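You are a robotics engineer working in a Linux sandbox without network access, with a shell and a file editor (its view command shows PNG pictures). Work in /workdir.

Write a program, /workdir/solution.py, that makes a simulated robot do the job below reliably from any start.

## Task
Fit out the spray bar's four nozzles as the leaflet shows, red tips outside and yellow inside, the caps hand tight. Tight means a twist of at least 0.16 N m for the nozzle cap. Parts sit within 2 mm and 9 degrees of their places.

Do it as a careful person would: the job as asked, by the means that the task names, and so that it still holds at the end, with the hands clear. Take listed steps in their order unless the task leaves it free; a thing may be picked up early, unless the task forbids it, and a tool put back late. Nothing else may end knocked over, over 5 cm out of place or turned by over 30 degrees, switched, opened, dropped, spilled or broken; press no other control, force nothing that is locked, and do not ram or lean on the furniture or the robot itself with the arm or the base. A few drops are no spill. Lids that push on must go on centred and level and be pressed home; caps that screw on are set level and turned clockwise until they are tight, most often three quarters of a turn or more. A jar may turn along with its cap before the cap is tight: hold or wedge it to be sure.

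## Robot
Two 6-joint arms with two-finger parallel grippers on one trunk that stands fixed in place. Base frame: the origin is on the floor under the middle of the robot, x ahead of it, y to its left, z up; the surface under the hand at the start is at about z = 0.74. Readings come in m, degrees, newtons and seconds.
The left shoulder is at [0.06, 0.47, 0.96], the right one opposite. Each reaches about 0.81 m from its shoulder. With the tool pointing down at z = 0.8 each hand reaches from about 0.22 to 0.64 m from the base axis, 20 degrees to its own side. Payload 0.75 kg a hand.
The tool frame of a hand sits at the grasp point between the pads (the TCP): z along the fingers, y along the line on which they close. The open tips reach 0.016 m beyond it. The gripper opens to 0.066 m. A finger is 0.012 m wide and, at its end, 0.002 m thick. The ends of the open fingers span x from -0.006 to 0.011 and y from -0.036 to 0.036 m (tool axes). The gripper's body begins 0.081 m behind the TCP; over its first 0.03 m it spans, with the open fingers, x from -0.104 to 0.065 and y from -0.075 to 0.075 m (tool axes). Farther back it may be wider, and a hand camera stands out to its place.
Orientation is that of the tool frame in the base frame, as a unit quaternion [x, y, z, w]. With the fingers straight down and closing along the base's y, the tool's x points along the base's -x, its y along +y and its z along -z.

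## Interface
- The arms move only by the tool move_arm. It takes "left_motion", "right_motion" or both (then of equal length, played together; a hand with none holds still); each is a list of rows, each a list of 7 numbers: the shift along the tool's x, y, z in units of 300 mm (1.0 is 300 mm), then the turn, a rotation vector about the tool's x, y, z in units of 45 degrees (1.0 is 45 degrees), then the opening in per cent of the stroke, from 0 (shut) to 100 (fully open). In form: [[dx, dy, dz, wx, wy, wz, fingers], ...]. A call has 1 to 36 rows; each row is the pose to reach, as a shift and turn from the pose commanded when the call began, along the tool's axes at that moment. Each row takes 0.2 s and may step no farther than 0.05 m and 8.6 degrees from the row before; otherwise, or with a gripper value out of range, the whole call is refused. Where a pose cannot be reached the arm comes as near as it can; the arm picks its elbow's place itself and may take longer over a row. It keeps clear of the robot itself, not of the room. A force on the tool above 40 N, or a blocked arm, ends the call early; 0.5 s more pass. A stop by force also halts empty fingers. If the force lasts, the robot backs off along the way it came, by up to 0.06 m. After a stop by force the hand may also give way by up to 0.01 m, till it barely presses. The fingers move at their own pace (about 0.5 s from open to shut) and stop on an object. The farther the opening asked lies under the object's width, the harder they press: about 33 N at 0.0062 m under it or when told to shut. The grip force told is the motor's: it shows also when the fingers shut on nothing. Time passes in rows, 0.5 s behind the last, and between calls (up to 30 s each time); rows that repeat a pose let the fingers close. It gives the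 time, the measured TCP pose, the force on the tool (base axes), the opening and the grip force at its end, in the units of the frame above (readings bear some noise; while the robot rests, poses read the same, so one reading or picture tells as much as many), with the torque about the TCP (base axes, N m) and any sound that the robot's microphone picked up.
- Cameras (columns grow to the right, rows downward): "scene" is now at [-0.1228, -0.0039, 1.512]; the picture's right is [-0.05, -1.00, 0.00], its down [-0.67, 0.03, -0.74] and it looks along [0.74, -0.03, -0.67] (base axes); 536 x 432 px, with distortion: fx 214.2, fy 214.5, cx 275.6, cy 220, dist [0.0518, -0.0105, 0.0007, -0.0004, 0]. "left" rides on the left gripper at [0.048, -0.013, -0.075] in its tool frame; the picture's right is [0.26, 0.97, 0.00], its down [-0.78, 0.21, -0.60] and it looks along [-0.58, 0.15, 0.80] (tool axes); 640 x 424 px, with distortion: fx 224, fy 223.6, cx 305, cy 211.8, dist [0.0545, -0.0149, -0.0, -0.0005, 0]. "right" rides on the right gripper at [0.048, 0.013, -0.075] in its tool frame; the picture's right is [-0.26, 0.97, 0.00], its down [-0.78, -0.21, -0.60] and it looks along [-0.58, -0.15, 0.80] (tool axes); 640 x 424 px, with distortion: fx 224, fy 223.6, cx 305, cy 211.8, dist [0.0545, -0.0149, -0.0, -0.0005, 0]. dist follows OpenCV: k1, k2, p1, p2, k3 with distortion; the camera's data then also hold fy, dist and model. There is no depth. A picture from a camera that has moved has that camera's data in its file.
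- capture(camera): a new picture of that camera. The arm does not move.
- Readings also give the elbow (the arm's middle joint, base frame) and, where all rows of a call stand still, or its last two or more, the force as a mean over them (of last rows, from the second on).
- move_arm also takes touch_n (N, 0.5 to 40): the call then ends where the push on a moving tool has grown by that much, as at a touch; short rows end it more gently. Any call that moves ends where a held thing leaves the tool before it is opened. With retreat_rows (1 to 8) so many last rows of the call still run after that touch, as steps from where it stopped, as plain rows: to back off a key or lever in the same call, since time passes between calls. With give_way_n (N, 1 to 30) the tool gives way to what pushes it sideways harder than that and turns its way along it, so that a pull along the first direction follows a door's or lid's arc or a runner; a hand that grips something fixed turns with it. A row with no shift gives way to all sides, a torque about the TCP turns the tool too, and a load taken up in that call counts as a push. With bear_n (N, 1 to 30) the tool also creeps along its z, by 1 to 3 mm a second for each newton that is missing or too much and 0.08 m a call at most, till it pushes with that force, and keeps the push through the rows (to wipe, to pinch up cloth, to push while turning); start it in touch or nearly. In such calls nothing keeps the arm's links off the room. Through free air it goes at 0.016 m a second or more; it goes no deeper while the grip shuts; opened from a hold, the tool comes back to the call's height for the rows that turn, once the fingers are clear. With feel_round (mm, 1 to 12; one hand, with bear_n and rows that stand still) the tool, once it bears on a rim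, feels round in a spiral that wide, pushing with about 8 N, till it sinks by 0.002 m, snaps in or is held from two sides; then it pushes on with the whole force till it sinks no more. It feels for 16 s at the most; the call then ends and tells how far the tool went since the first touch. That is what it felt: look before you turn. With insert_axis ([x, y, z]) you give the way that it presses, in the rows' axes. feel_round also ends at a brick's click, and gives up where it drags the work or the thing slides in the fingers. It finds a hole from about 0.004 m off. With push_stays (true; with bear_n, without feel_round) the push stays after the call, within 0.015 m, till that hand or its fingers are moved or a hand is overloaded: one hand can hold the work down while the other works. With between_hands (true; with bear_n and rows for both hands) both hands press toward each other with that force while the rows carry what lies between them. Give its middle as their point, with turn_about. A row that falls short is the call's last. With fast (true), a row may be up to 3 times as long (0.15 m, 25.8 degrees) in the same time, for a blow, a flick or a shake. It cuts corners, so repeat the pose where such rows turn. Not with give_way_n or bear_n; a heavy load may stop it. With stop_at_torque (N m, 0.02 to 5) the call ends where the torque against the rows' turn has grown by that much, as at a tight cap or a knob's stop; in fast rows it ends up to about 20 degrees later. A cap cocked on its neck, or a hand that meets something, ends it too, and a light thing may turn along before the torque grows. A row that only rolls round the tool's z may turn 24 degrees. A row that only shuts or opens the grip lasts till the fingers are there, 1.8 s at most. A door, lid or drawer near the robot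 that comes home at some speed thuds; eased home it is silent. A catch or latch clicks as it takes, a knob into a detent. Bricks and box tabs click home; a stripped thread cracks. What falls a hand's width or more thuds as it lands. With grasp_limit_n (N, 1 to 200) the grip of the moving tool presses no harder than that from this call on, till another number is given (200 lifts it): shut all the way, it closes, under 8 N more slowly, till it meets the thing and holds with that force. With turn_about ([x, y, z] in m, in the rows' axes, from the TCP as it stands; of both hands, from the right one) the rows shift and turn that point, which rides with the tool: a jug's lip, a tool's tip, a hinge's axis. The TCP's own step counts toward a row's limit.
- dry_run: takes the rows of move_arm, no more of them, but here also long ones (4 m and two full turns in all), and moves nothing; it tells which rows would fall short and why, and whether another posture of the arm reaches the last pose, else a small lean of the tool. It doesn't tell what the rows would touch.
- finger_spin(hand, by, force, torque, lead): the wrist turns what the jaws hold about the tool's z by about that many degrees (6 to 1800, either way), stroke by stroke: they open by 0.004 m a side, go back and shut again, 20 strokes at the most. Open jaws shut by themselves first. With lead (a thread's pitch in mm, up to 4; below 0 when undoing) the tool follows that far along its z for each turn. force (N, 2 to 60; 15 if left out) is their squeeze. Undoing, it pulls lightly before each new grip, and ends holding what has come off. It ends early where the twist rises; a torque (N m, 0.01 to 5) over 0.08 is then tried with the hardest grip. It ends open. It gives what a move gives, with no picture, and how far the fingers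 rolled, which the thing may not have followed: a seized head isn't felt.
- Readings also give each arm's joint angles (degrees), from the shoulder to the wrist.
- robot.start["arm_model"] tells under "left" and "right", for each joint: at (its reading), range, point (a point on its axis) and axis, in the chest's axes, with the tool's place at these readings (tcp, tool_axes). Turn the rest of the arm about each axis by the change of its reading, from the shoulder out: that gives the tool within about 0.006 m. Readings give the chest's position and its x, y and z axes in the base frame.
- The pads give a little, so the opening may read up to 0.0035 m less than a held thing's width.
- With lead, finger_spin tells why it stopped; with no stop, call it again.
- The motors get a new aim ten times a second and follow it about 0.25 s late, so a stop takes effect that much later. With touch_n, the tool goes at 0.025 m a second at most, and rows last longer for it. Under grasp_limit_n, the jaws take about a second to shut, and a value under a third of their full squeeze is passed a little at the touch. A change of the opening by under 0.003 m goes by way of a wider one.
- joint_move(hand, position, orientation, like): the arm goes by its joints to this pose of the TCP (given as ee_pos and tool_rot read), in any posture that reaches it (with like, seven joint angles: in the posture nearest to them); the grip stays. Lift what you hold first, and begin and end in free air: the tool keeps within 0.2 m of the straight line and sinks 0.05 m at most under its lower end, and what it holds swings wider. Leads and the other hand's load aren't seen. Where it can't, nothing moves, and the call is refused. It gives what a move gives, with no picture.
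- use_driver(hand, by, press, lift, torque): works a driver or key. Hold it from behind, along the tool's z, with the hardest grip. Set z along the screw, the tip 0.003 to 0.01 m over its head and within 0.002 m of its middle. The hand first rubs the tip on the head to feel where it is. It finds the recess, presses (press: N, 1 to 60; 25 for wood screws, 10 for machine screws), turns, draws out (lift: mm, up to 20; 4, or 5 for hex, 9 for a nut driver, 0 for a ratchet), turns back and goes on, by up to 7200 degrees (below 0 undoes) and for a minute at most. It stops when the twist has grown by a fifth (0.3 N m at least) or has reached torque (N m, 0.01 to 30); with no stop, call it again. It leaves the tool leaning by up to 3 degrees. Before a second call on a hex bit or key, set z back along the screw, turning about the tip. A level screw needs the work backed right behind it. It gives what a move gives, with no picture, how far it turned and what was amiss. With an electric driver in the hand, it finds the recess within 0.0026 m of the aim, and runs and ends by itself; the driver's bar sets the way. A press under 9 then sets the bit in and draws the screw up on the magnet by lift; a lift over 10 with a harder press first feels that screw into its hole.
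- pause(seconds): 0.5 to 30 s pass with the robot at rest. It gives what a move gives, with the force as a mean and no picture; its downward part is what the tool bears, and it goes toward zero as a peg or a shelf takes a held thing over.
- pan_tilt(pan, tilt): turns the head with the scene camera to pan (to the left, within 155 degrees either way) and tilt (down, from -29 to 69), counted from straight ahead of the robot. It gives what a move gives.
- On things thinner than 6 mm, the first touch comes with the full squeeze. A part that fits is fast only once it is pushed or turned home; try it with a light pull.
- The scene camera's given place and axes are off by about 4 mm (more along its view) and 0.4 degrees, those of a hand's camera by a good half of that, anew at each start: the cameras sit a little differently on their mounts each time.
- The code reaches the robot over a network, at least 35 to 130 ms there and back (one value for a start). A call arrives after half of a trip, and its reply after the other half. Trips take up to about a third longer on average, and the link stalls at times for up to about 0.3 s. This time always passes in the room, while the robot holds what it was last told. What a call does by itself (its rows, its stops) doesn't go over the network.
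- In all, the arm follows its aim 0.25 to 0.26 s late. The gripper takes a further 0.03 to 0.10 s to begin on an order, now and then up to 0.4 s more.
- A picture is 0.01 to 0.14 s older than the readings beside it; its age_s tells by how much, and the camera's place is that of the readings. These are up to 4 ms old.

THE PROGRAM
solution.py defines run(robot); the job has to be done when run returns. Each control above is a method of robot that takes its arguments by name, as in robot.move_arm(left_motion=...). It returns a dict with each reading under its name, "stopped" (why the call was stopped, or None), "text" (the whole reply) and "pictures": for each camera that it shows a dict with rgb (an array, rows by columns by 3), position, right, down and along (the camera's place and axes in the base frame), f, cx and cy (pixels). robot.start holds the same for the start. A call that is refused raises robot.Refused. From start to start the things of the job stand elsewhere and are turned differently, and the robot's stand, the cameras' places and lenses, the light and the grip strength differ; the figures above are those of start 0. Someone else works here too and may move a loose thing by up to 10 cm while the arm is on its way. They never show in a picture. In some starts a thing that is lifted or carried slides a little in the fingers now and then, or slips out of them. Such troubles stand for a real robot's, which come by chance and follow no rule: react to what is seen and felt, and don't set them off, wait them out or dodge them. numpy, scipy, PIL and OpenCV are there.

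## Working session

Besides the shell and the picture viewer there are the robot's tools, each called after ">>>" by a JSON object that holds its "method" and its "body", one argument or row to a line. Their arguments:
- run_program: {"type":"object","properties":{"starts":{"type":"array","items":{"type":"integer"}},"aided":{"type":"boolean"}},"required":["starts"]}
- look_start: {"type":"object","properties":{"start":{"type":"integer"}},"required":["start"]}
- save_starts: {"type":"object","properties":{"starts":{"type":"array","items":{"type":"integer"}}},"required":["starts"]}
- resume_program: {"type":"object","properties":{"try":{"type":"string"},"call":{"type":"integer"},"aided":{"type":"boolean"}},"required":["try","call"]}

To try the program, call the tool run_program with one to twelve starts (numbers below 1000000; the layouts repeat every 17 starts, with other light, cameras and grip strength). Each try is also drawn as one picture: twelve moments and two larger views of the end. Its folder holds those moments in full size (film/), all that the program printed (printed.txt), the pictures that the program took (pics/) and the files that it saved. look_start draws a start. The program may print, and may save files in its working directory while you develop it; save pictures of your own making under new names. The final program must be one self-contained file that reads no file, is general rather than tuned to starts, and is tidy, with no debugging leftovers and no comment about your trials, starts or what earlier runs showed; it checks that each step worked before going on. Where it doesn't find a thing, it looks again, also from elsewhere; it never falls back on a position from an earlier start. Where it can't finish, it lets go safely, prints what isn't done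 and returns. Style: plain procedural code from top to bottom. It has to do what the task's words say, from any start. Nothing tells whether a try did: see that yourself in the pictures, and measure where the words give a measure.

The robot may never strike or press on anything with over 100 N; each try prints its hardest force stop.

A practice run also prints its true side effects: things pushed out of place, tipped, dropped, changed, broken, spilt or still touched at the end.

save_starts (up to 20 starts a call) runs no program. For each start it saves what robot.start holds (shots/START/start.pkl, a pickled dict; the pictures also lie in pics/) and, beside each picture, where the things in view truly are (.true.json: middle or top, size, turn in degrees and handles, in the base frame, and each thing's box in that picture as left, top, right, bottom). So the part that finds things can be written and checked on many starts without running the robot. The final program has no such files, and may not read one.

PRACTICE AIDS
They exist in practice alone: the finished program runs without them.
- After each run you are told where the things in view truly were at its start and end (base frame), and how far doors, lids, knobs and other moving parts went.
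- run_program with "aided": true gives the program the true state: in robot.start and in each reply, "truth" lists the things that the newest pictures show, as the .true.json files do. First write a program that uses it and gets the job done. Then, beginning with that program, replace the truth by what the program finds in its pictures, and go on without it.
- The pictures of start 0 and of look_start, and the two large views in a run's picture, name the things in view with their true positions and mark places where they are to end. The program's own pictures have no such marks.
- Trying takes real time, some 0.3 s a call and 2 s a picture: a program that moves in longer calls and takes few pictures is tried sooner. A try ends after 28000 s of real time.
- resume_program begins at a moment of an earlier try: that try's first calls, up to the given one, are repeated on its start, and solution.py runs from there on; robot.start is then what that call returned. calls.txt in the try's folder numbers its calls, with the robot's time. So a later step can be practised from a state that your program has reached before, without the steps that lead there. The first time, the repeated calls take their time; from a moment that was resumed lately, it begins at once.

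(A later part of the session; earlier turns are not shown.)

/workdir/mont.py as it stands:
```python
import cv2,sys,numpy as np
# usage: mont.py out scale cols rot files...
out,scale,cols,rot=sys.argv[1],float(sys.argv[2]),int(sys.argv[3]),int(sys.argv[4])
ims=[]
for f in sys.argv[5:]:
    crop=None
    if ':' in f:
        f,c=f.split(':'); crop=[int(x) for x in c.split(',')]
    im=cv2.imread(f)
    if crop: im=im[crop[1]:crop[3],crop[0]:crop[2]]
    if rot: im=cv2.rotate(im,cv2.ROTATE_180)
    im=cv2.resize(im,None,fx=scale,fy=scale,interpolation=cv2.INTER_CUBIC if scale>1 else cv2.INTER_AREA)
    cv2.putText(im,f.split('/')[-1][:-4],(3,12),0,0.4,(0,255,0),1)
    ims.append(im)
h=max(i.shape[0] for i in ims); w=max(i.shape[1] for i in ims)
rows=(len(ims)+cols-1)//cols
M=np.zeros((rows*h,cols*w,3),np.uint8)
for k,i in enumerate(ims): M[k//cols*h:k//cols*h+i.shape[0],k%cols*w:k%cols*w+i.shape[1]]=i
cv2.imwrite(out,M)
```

View /workdir/v/a.png

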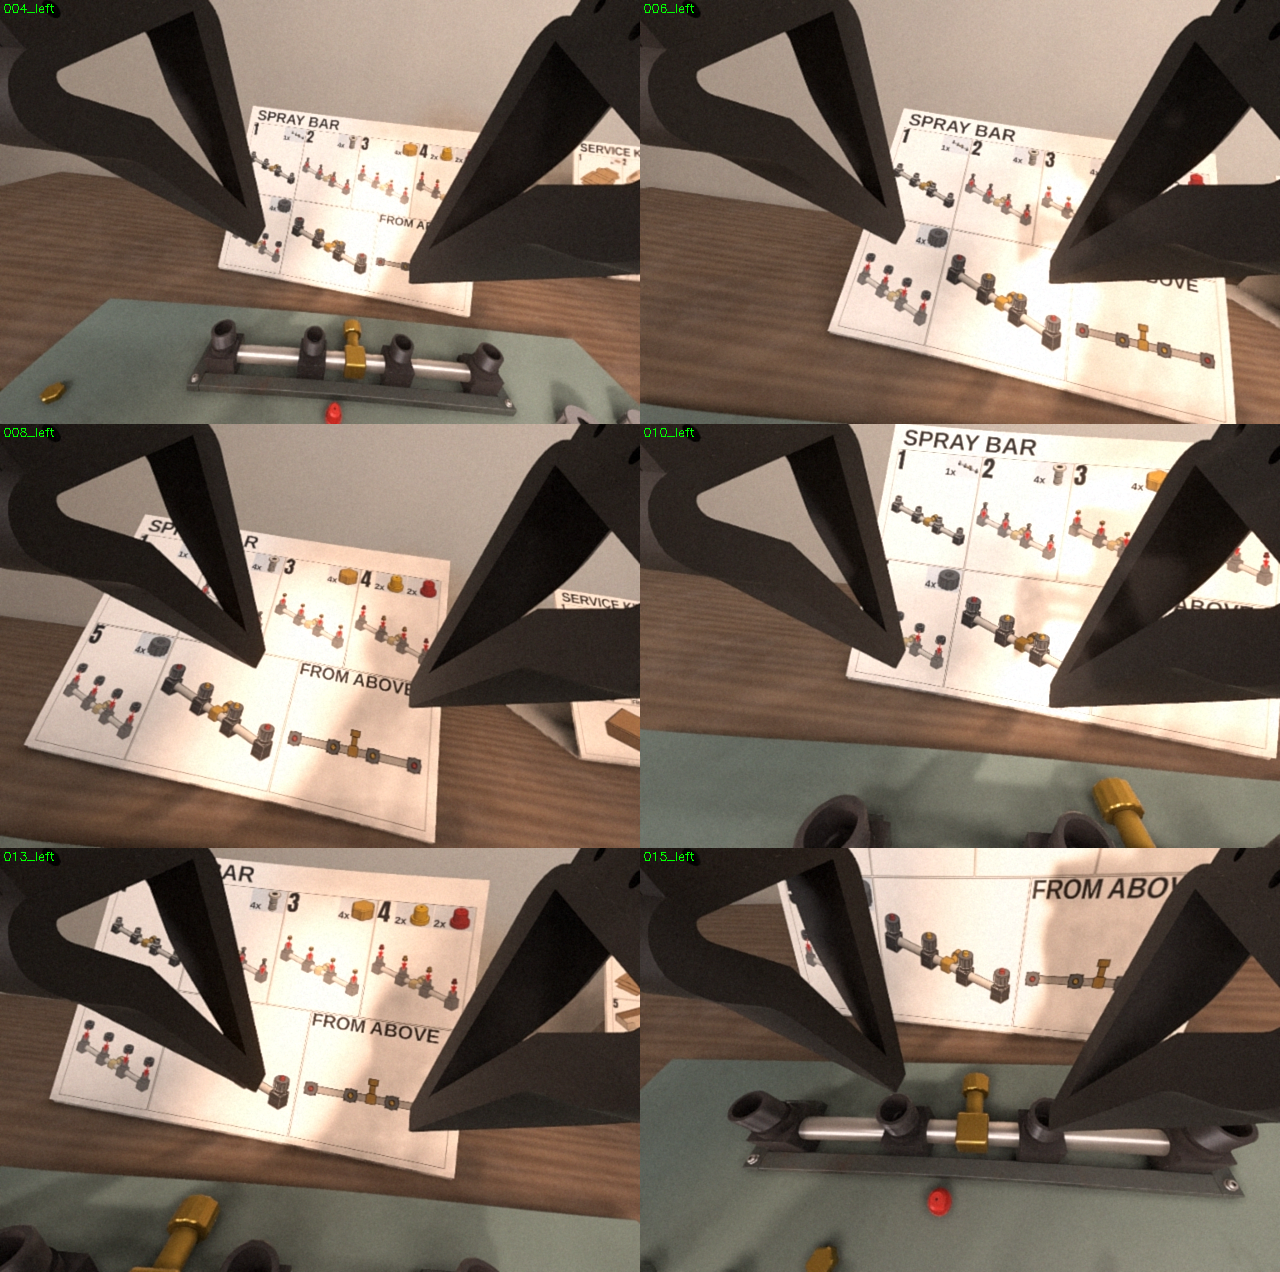

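View /workdir/v/b.png

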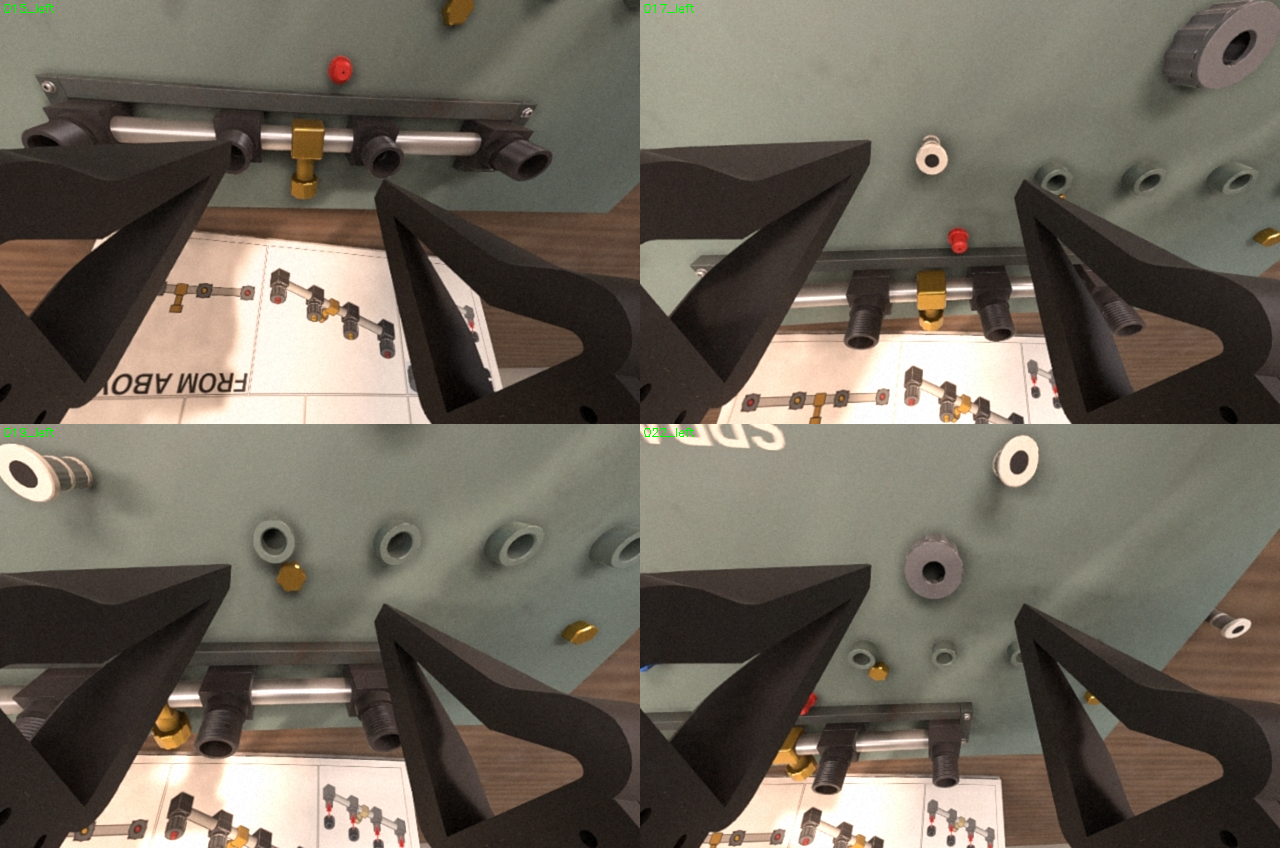

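```bash
cd /workdir && P=runs/003_start0/pics; python3 mont.py v/a.png 4 1 1 $P/013_left.png:150,250,420,400 $P/010_left.png:110,270,390,400 ;  python3 mont.py v/b.png 4 3 0 $P/019_left.png:0,0,110,100 $P/019_left.png:230,80,340,180 $P/017_left.png:520,0,640,100 $P/017_left.png:260,120,370,260 $P/022_left.png:540,150,640,290 $P/019_left.png:170,230,280,340
```

```text
(no output)
```

View /workdir/v/a.png

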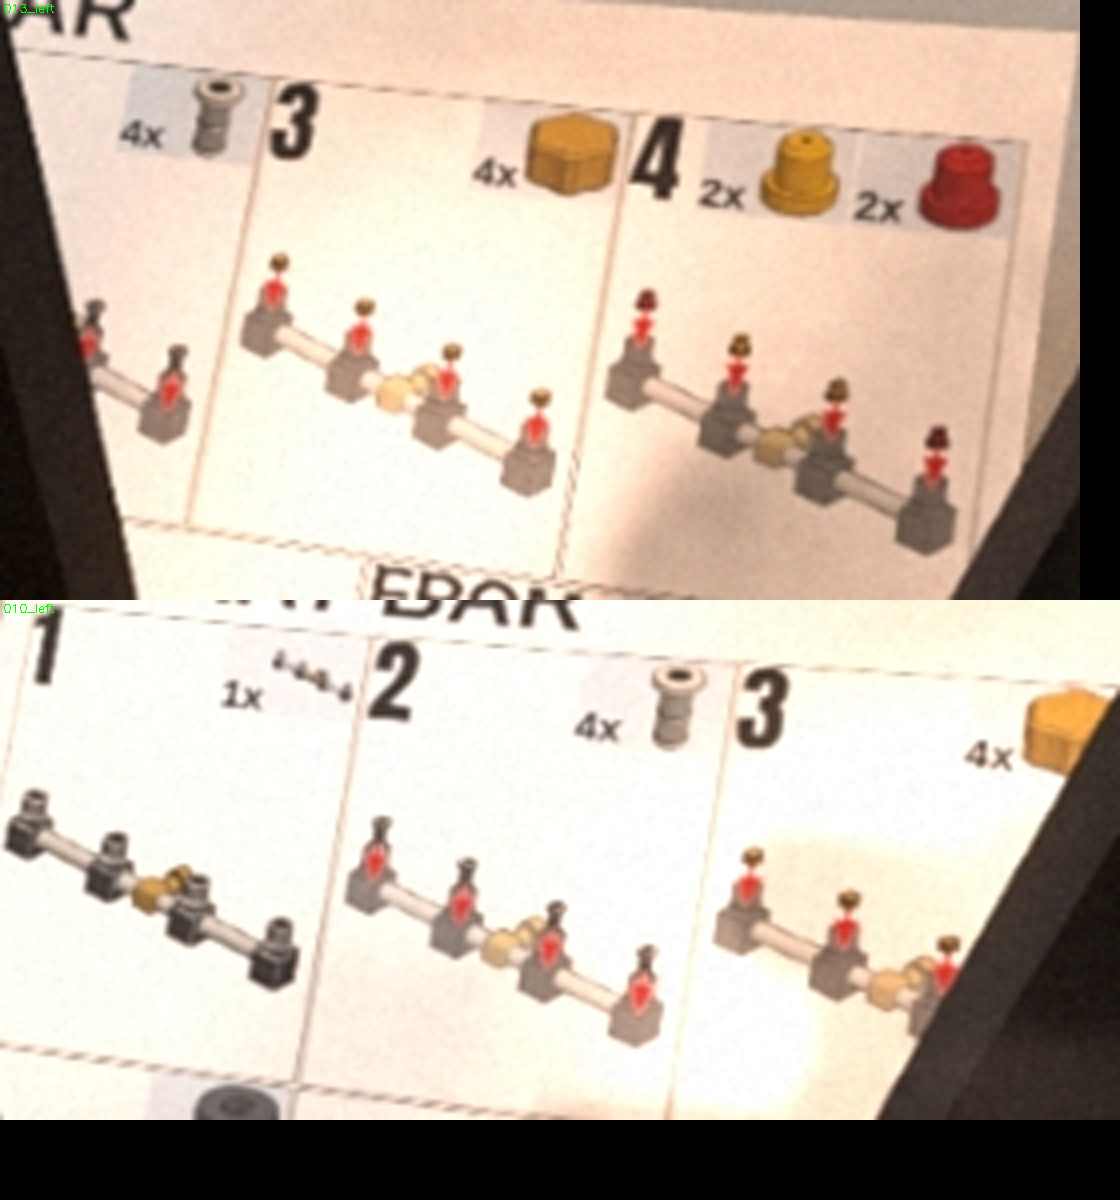

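View /workdir/v/b.png

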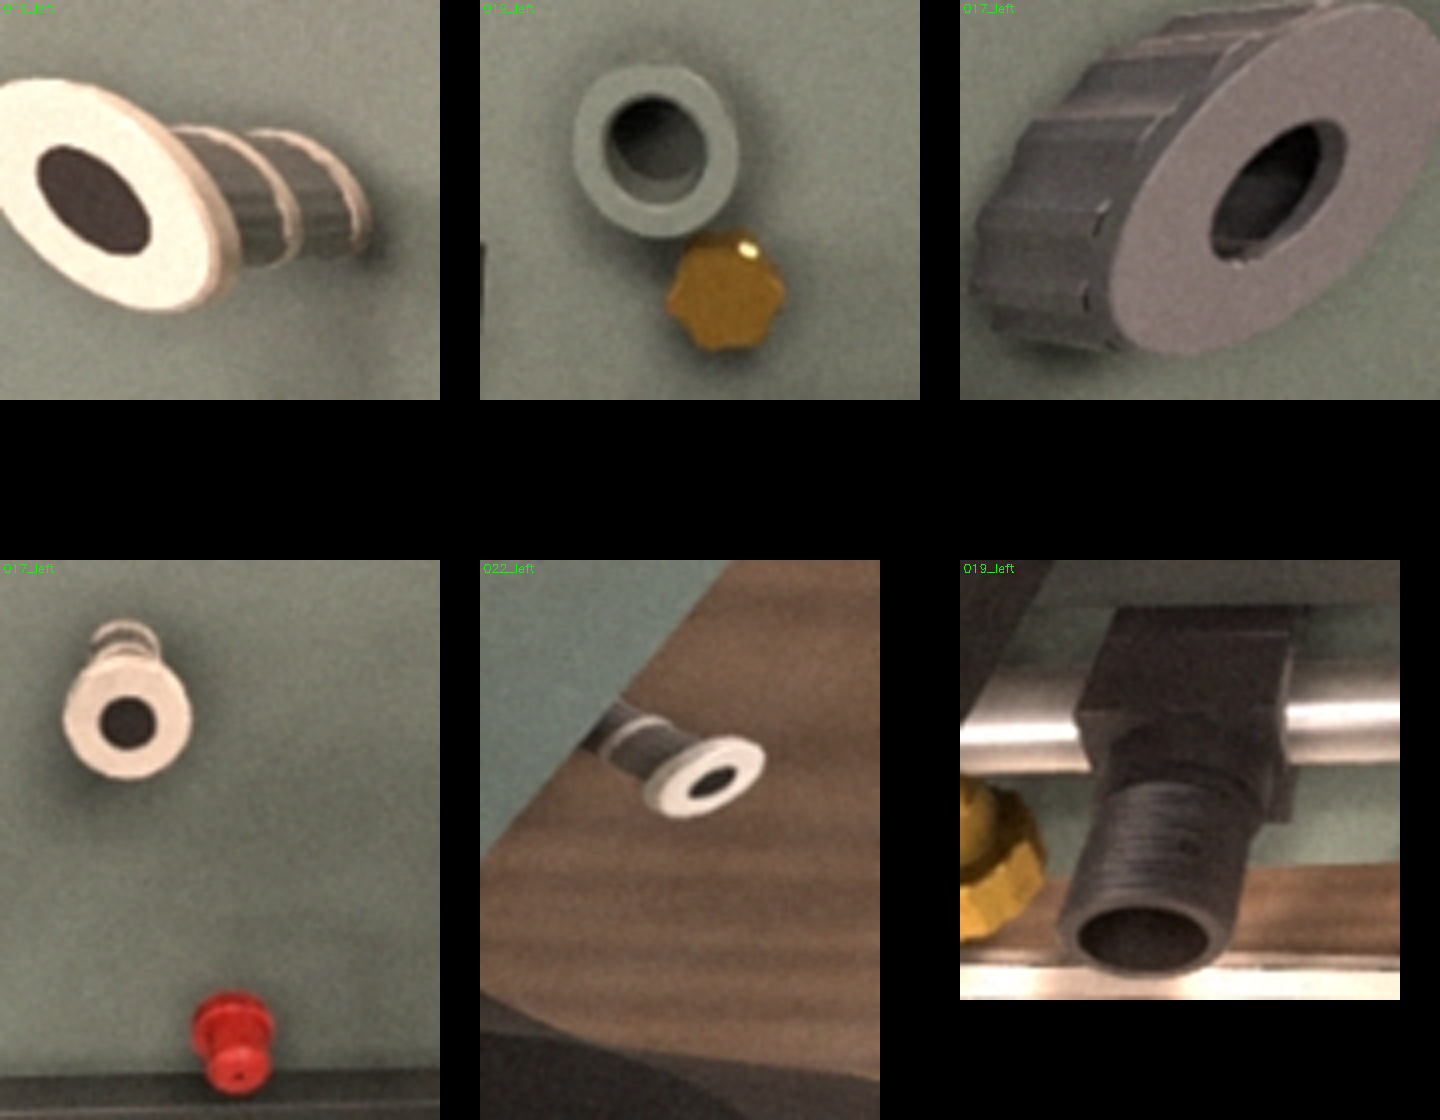

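```bash
cd /workdir && python3 - <<'E'
import pickle,cv2,numpy as np
ims=[];hs=[]
for s in range(17):
    d=pickle.load(open(f'shots/{s}/start.pkl','rb'))
    im=d['pictures']['scene']['rgb'][:,:,::-1].copy()
    cv2.putText(im,str(s),(5,30),0,1,(0,255,0),2)
    cv2.imwrite(f'v/s{s}.png',im)
    im=d['pictures']['right']['rgb'][:,:,::-1].copy()
    cv2.imwrite(f'v/r{s}.png',im)
    p=d['pictures']['left']; q=d['pictures']['right']
    print(s,d['left_ee_pos'],d['right_ee_pos'],d['chest position'],d['head pan, tilt'],p['f'],p['cx'],p['cy'],p['dist'][:2],q['f'],d['pictures']['scene']['position'],d['pictures']['scene']['f'],d['arm_model']['left']['point'][1])
E
python3 mont.py v/a.png 0.6 4 0 v/s{1..16}.png; python3 mont.py v/b.png 0.6 4 0 v/r{1..16}.png
```

```text
0 [0.4283, 0.3706, 1.0105] [0.3456, -0.0693, 1.0032] [-0.0, 0.0, 0.9599] [-2.7, 42.3] 224.0 305.0 211.8 [ 0.0545 -0.0149] 224.0 [-0.1228 -0.0039  1.512 ] 214.2 [0.06, 0.47, 0.0]
1 [0.2715, 0.0994, 1.065] [0.3138, -0.1618, 1.0341] [0.0001, 0.0, 0.96] [-12.0, 56.9] 224.0 305.0 211.8 [ 0.0545 -0.0149] 224.0 [-0.1377 -0.0148  1.4922] 238.5 [0.06, 0.47, 0.0]
2 [0.3689, 0.1943, 1.0003] [0.3282, -0.1283, 1.049] [0.0, -0.0001, 0.9599] [-9.9, 40.9] 224.0 305.0 211.8 [ 0.0545 -0.0149] 224.0 [-0.123  -0.0147  1.5141] 199.8 [0.06, 0.47, 0.0]
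3 [0.3405, 0.0888, 0.9772] [0.3185, -0.1527, 1.044] [-0.0001, 0.0, 0.9601] [-2.1, 53.4] 224.0 305.0 211.8 [ 0.0545 -0.0149] 224.0 [-0.1326 -0.0028  1.4966] 257.9 [0.06, 0.47, 0.0]
4 [0.3215, 0.1458, 1.0143] [0.3312, -0.121, 1.0468] [0.0, 0.0001, 0.9598] [9.6, 59.0] 224.0 305.0 211.8 [ 0.0545 -0.0149] 224.0 [-0.1395  0.0114  1.4897] 247.8 [0.06, 0.47, 0.0]
5 [0.3993, 0.2748, 1.0169] [0.3427, -0.0808, 1.0424] [-0.0002, 0.0001, 0.96] [1.1, 51.6] 224.0 305.0 211.8 [ 0.0545 -0.0149] 224.0 [-0.1307  0.0015  1.499 ] 237.0 [0.06, 0.47, 0.0]
6 [0.4002, 0.2445, 1.011] [0.3451, -0.0719, 1.0184] [0.0, 0.0001, 0.9599] [-4.9, 51.0] 224.0 305.0 211.8 [ 0.0545 -0.0149] 224.0 [-0.1304 -0.0066  1.4998] 271.4 [0.06, 0.47, 0.0]
7 [0.4185, 0.2291, 1.005] [0.3366, -0.1045, 0.9776] [0.0, 0.0002, 0.96] [7.3, 46.9] 224.0 305.0 211.8 [ 0.0545 -0.0149] 224.0 [-0.127   0.0102  1.5054] 245.8 [0.06, 0.47, 0.0]
8 [0.3828, 0.1647, 0.9779] [0.3624, -0.2064, 1.0283] [0.0001, -0.0, 0.9601] [1.2, 44.0] 224.0 305.0 211.8 [ 0.0545 -0.0149] 224.0 [-0.124   0.0017  1.5096] 261.2 [0.06, 0.47, 0.0]
9 [0.3545, 0.2197, 1.016] [0.3371, -0.0998, 1.0375] [-0.0001, -0.0001, 0.9598] [6.3, 56.2] 224.0 305.0 211.8 [ 0.0545 -0.0149] 224.0 [-0.1359  0.0078  1.4931] 242.1 [0.06, 0.47, 0.0]
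10 [0.4207, 0.2578, 1.0058] [0.2851, -0.0432, 1.0587] [0.0001, -0.0002, 0.96] [4.0, 56.3] 224.0 305.0 211.8 [ 0.0545 -0.0149] 224.0 [-0.1357  0.005   1.493 ] 241.6 [0.06, 0.47, 0.0]
11 [0.3534, 0.2861, 1.0935] [0.2791, -0.0703, 1.0654] [0.0001, 0.0, 0.96] [0.6, 42.5] 224.0 305.0 211.8 [ 0.0545 -0.0149] 224.0 [-1.2280e-01  8.0000e-04  1.5118e+00] 246.1 [0.06, 0.47, 0.0]
12 [0.3511, 0.2979, 1.0814] [0.3501, -0.032, 0.9767] [-0.0002, 0.0001, 0.9603] [-5.9, 62.4] 224.0 305.0 211.8 [ 0.0545 -0.0149] 224.0 [-0.1429 -0.0067  1.4857] 271.9 [0.06, 0.47, 0.0]
13 [0.2787, 0.0737, 1.0506] [0.2601, -0.1259, 1.0964] [0.0001, -0.0001, 0.9601] [-7.4, 49.3] 224.0 305.0 211.8 [ 0.0545 -0.0149] 224.0 [-0.1292 -0.0101  1.5022] 219.3 [0.06, 0.47, 0.0]
14 [0.2682, 0.1086, 1.075] [0.3285, -0.128, 1.0123] [-0.0, -0.0001, 0.96] [-16.3, 47.7] 224.0 305.0 211.8 [ 0.0545 -0.0149] 224.0 [-0.1303 -0.0224  1.5044] 211.9 [0.06, 0.47, 0.0]
15 [0.3414, 0.2399, 1.0531] [0.2792, -0.0719, 1.0679] [0.0002, 0.0002, 0.9601] [-0.2, 40.7] 224.0 305.0 211.8 [ 0.0545 -0.0149] 224.0 [-1.2150e-01 -3.0000e-04  1.5145e+00] 196.4 [0.06, 0.47, 0.0]
16 [0.3395, 0.095, 1.0379] [0.4422, -0.3219, 1.0057] [-0.0001, 0.0, 0.9603] [-16.0, 41.8] 224.0 305.0 211.8 [ 0.0545 -0.0149] 224.0 [-0.1247 -0.0236  1.5119] 202.4 [0.06, 0.47, 0.0]
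```

View /workdir/v/a.png

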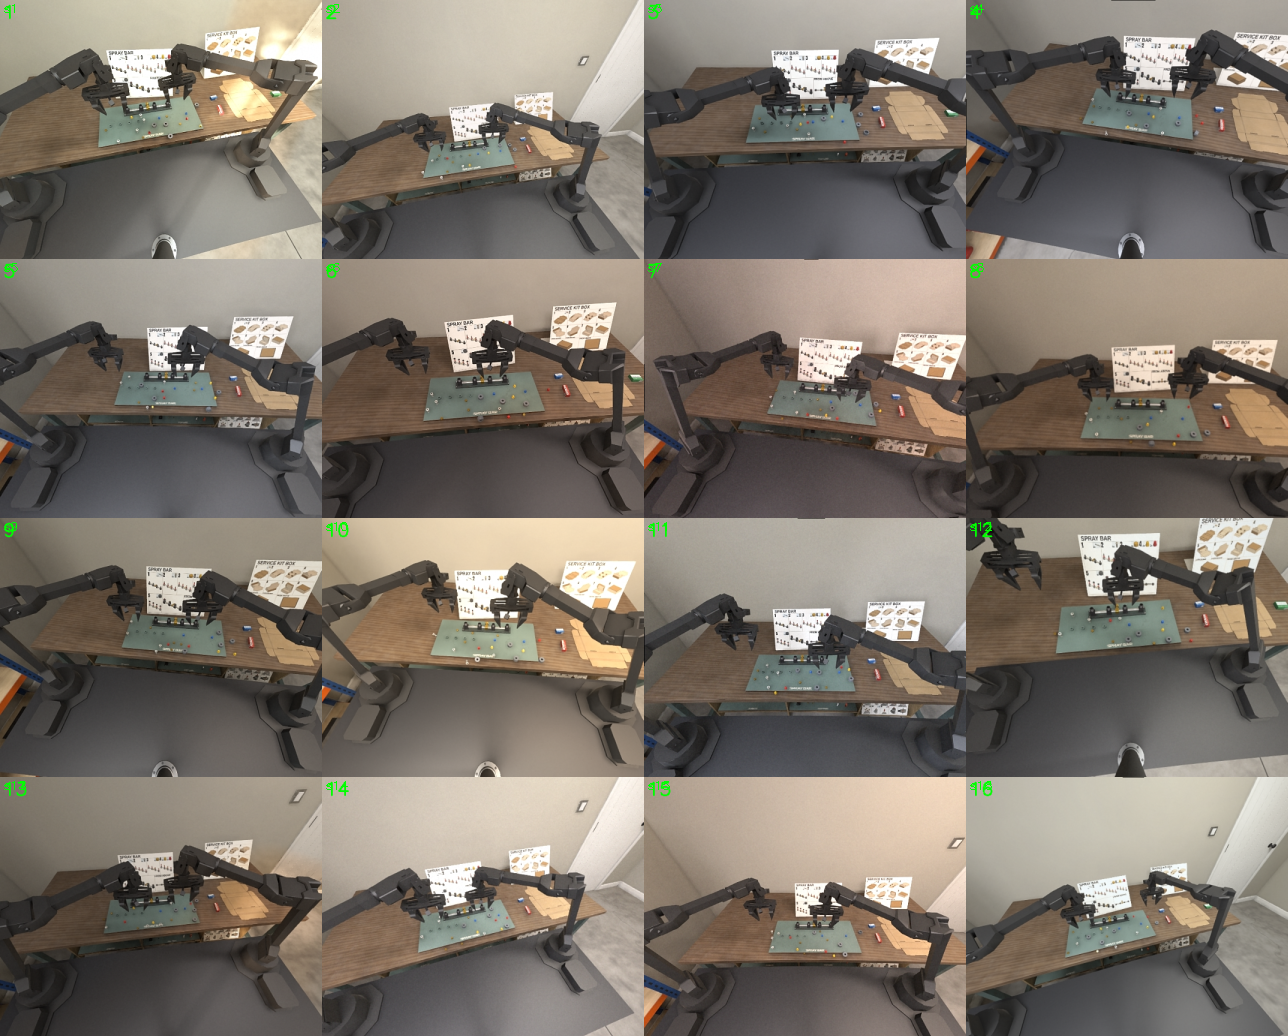

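View /workdir/v/b.png

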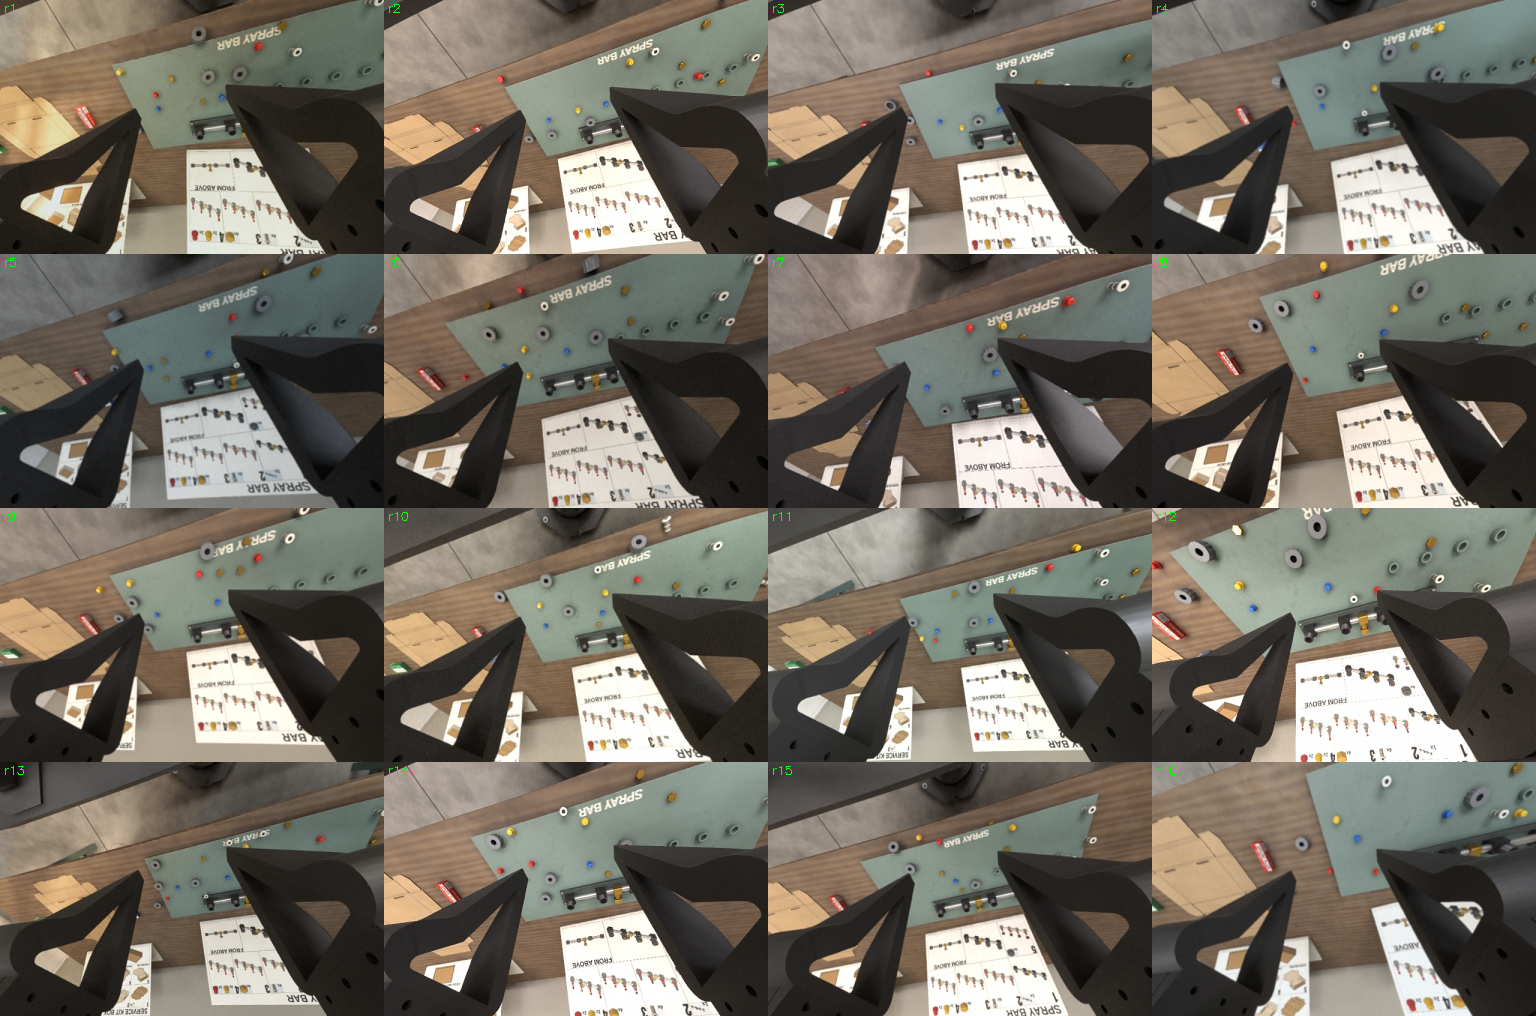

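>>> {"method": "save_starts", "body": {
  "starts": [17,18,19,20,21,22,27,32]
}}

```text
shots/17: start.pkl, pics/000_scene.true.json, pics/000_right.true.json, pics/000_left.true.json
shots/18: start.pkl, pics/000_scene.true.json, pics/000_right.true.json, pics/000_left.true.json
shots/19: start.pkl, pics/000_scene.true.json, pics/000_right.true.json, pics/000_left.true.json
shots/20: start.pkl, pics/000_scene.true.json, pics/000_right.true.json, pics/000_left.true.json
shots/21: start.pkl, pics/000_scene.true.json, pics/000_right.true.json, pics/000_left.true.json
shots/22: start.pkl, pics/000_scene.true.json, pics/000_right.true.json, pics/000_left.true.json
shots/27: start.pkl, pics/000_scene.true.json, pics/000_right.true.json, pics/000_left.true.json
shots/32: start.pkl, pics/000_scene.true.json, pics/000_right.true.json, pics/000_left.true.json
```

```bash
cd /workdir && python3 - <<'E'
import json
def th(s):
    d={}
    for c in ['scene','left','right']:
        for t in json.load(open(f'shots/{s}/pics/000_{c}.true.json'))['things']:
            d[(t['name'],tuple(t['centre']),t['tilt'])]=t
    return set(d)
for s in [17,18,19,20,21,22,27,32]:
    a,b=th(s),th(s%17)
    print(s,len(a&b),a-b)
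E
cat > kin.py <<'E'
import numpy as np
from scipy.spatial.transform import Rotation as Rot
J=[0,1,3,4,5,6]
def make_arm(st,h):
    m=st['arm_model'][h]; c=np.array(st['chest position']); A=np.array(st['chest axes']).T
    ax=np.array(m['axis'])[J]@A.T; ax/=np.linalg.norm(ax,axis=1)[:,None]
    u,_,vt=np.linalg.svd(A@np.array(m['tool_axes']).T)
    T=np.eye(4); T[:3,:3]=u@vt; T[:3,3]=A@m['tcp']+c
    return dict(at=np.radians(m['at'])[J],lim=np.radians(m['range'])[J],pt=np.array(m['point'])[J]@A.T+c,ax=ax,T0=T)
def rod(a,t):
    K=np.array([[0,-a[2],a[1]],[a[2],0,-a[0]],[-a[1],a[0],0]])
    return np.eye(3)+np.sin(t)*K+(1-np.cos(t))*K@K
def fk(arm,q,jac=False):
    T=np.eye(4); P=[];W=[]
    for a,p,d in zip(arm['ax'],arm['pt'],q-arm['at']):
        P.append(T[:3,:3]@p+T[:3,3]); W.append(T[:3,:3]@a)
        S=np.eye(4); S[:3,:3]=rod(a,d); S[:3,3]=p-S[:3,:3]@p
        T=T@S
    T=T@arm['T0']
    if jac:
        P=np.array(P);W=np.array(W)
        return T,np.vstack([np.cross(W,T[:3,3]-P).T,W.T]),P
    return T
def ik(arm,T,q):
    q=q.copy()
    for i in range(60):
        F,Jm,_=fk(arm,q,True)
        e=np.r_[T[:3,3]-F[:3,3],0.2*Rot.from_matrix(T[:3,:3]@F[:3,:3].T).as_rotvec()]
        if np.linalg.norm(e)<1e-6: return q,True
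        Jm[3:]*=0.2
        dq=np.linalg.solve(Jm.T@Jm+1e-6*np.eye(6),Jm.T@e)
        q=np.clip(q+dq*min(1,0.4/np.abs(dq).max()),arm['lim'][:,0],arm['lim'][:,1])
    return q,False
def pose(p,R):
    T=np.eye(4);T[:3,:3]=R;T[:3,3]=p;return T
def read_pose(r,h): return pose(r[h+'_ee_pos'],Rot.from_quat(r[h+'_tool_rot']).as_matrix())
def ori(yaw=0,lean=0,roll=0):
    return Rot.from_euler('ZY',[yaw,-lean],degrees=True).as_matrix()@np.diag([-1.,1,-1])@Rot.from_euler('z',roll,degrees=True).as_matrix()
E
python3 - <<'E'
import pickle,numpy as np
from kin import *
np.set_printoptions(precision=4,suppress=True,linewidth=150)
for s in [0,1,2]:
  st=pickle.load(open(f'shots/{s}/start.pkl','rb'))
  for h in ['left','right']:
    a=make_arm(st,h)
    T,Jm,P=fk(a,np.zeros(6),True)
    if s==0: print(T,P,Jm[3:].T,sep='\n')
    else: print(T[:3,3])
    p=st['pictures'][h]; C=pose(p['position'],np.c_[p['right'],p['down'],p['along']])
    print((np.linalg.inv(read_pose(st,h))@C)[:3].ravel())
    print((np.linalg.inv(a['T0'])@C)[:3].ravel())
E
```

```text
17 14 {('swirl core', (0.289, 0.234, 0.744), 180), ('blue spray tip', (0.44, 0.05, 0.761), 0)}
18 15 {('nozzle strainer', (0.434, -0.001, 0.766), 0)}
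19 14 {('red spray tip', (0.485, 0.185, 0.761), 0), ('swirl core', (0.489, 0.016, 0.758), 0)}
20 15 {('blue spray tip', (0.49, -0.234, 0.761), 0)}
21 15 {('blue spray tip', (0.44, 0.0, 0.761), 0)}
22 15 {('swirl core', (0.347, 0.09, 0.747), 40)}
27 14 {('red spray tip', (0.468, -0.287, 0.748), 0), ('nozzle strainer', (0.467, 0.398, 0.746), 83)}
32 15 {('nozzle cap', (0.483, -0.409, 0.749), 180)}
[[ 1.      0.0007 -0.0007  0.1195]
 [-0.0007  1.     -0.      0.47  ]
 [ 0.0007  0.      1.      1.7596]
 [ 0.      0.      0.      1.    ]]
[[0.06   0.47   0.9118]
 [0.06   0.47   0.9599]
 [0.1196 0.47   1.2599]
 [0.1196 0.47   1.4599]
 [0.1196 0.4699 1.5599]
 [0.1195 0.47   1.6646]]
[[ 0.      0.     -1.    ]
 [-0.      1.      0.    ]
 [-0.      1.      0.    ]
 [-0.      0.0001 -1.    ]
 [-0.      1.      0.0001]
 [-0.0001  0.0001 -1.    ]]
[ 0.2555 -0.7752 -0.5777  0.0472  0.9668  0.206   0.1513 -0.0114  0.0017 -0.5971  0.8021 -0.0752]
[ 0.2562 -0.7749 -0.5778  0.0474  0.9666  0.2056  0.1528 -0.0117  0.0004 -0.5976  0.8018 -0.0753]
[[ 1.     -0.0011 -0.0008  0.1194]
 [ 0.0011  1.     -0.0001 -0.47  ]
 [ 0.0008  0.0001  1.      1.7596]
 [ 0.      0.      0.      1.    ]]
[[ 0.06   -0.47    0.9119]
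 [ 0.06   -0.47    0.9599]
 [ 0.1195 -0.47    1.2599]
 [ 0.1195 -0.47    1.4599]
 [ 0.1195 -0.47    1.5599]
 [ 0.1195 -0.47    1.6646]]
[[ 0.      0.      1.    ]
 [-0.0001  1.      0.    ]
 [-0.0001  1.      0.    ]
 [-0.     -0.      1.    ]
 [-0.0002  1.     -0.    ]
 [-0.0001 -0.      1.    ]]
[-0.2561 -0.7753 -0.5774  0.0493  0.9667 -0.2055 -0.1528  0.0122 -0.0003 -0.5971  0.8021 -0.0739]
[-0.2558 -0.7751 -0.5779  0.0493  0.9668 -0.2051 -0.1528  0.0123 -0.0001 -0.5976  0.8018 -0.074 ]
[0.1195 0.47   1.7598]
[ 0.256  -0.7766 -0.5755  0.0485  0.9667  0.2058  0.1522 -0.0132  0.0003 -0.5953  0.8036 -0.075 ]
[ 0.2549 -0.7761 -0.5767  0.0487  0.967   0.2049  0.1517 -0.0131  0.0005 -0.5963  0.8028 -0.075 ]
[ 0.1196 -0.4701  1.7599]
[-0.2562 -0.7761 -0.5761  0.0461  0.9667 -0.205  -0.1538  0.0118  0.0014 -0.5962  0.8029 -0.0742]
[-0.2566 -0.7756 -0.5767  0.0464  0.9666 -0.2056 -0.1535  0.0118  0.0005 -0.5967  0.8025 -0.0741]
[0.1193 0.47   1.7598]
[ 0.2561 -0.7758 -0.5767  0.0472  0.9667  0.2051  0.1533 -0.0139 -0.0008 -0.5966  0.8025 -0.0751]
[ 0.2552 -0.7764 -0.5762  0.0473  0.9669  0.2047  0.1525 -0.0139 -0.0006 -0.596   0.8029 -0.0753]
[ 0.1196 -0.47    1.7597]
[-0.2578 -0.7762 -0.5755  0.0462  0.9662 -0.2074 -0.1532  0.0142 -0.0005 -0.5956  0.8033 -0.0737]
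[-0.2566 -0.7761 -0.5761  0.0464  0.9665 -0.2061 -0.1529  0.0143 -0.     -0.5961  0.8029 -0.0739]
```

```bash
cd /workdir && cat > e2.py <<'E'
import pickle,time,os
def run(robot):
    st = robot.start
    print(os.getcwd(), os.path.exists('/workdir/kin.py'), os.cpu_count(), time.time())
    rng=np.random.default_rng(1)
    arms={h:make_arm(st,h) for h in ('left','right')}
    cmd={h:read_pose(st,h) for h in arms}
    log=[]
    def go(h,T,g=100,tag=''):
        D=np.linalg.inv(cmd[h])@T
        d=D[:3,3]; w=Rot.from_matrix(D[:3,:3]).as_rotvec(degrees=True)
        n=int(max(1,np.ceil(np.linalg.norm(d)/0.04),np.ceil(np.linalg.norm(w)/8)))
        rows=[[float(x) for x in list(d*k/n/0.3)+list(w*k/n/45)+[g]] for k in range(1,n+1)]
        r=robot.move_arm(**{h+'_motion':rows})
        cmd[h]=T.copy()
        log.append(dict(h=h,cmd=T.copy(),r=r,tag=tag))
        if r['stopped']: print(r['stopped'])
        return r
    def cap(h):
        r=robot.capture(camera=h); log[-1]['pic']=r['pictures'][h]
    side={'left':1,'right':-1}
    for h in arms: go(h,pose([0.3,0.45*side[h],1.0],ori()))
    robot.capture(camera='scene')
    for h in arms:
        s=side[h]; k=0
        while k<24:
            p=np.array([rng.uniform(0.28,0.56),s*rng.uniform(0.0,0.35),rng.uniform(0.86,1.0)])
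            az=np.degrees(np.arctan2(p[1]-0.47*s,p[0]-0.06))
            T=pose(p,ori(az+rng.uniform(-40,40),rng.uniform(-15,35),rng.uniform(-50,50)))
            q,ok=ik(arms[h],T,arms[h]['at'])
            if not ok or np.degrees(q[2])<25: continue
            go(h,T,tag='pic'); cap(h); k+=1
        if h=='left':
            p=np.array([0.52,0.08,0.87]); T=pose(p,ori(-40,30))
            q0,ok=ik(arms[h],T,arms[h]['at']); go(h,T,tag='fr0')
            for v in [.2,.4,.6,.8,1,1.5,2,3,4,3.8,3.6,3.4,3.2,3,2.5,2,1.5,1,0.5,0,-.1,-.2,-.3,-.4,-.5]:
                go(h,fk(arms[h],q0+np.radians(v)*np.array([1,-1,1,1,-1,1])),tag='fr')
        go(h,pose([0.3,0.45*s,1.0],ori()))
    pickle.dump(dict(st=st,log=log),open('log.pkl','wb'))
    print(time.time())
E
cat kin.py e2.py > solution.py; python3 - <<'E'
import pickle,cv2,numpy as np
for s in range(8):
    d=pickle.load(open(f'/workdir/shots/{s}/start.pkl','rb'))
    cv2.imwrite(f'/workdir/v/l{s}.png',d['pictures']['left']['rgb'][:,:,::-1])
E
python3 mont.py v/a.png 2.5 2 0 v/l{0..7}.png:180,120,430,230
```

```text
(no output)
```

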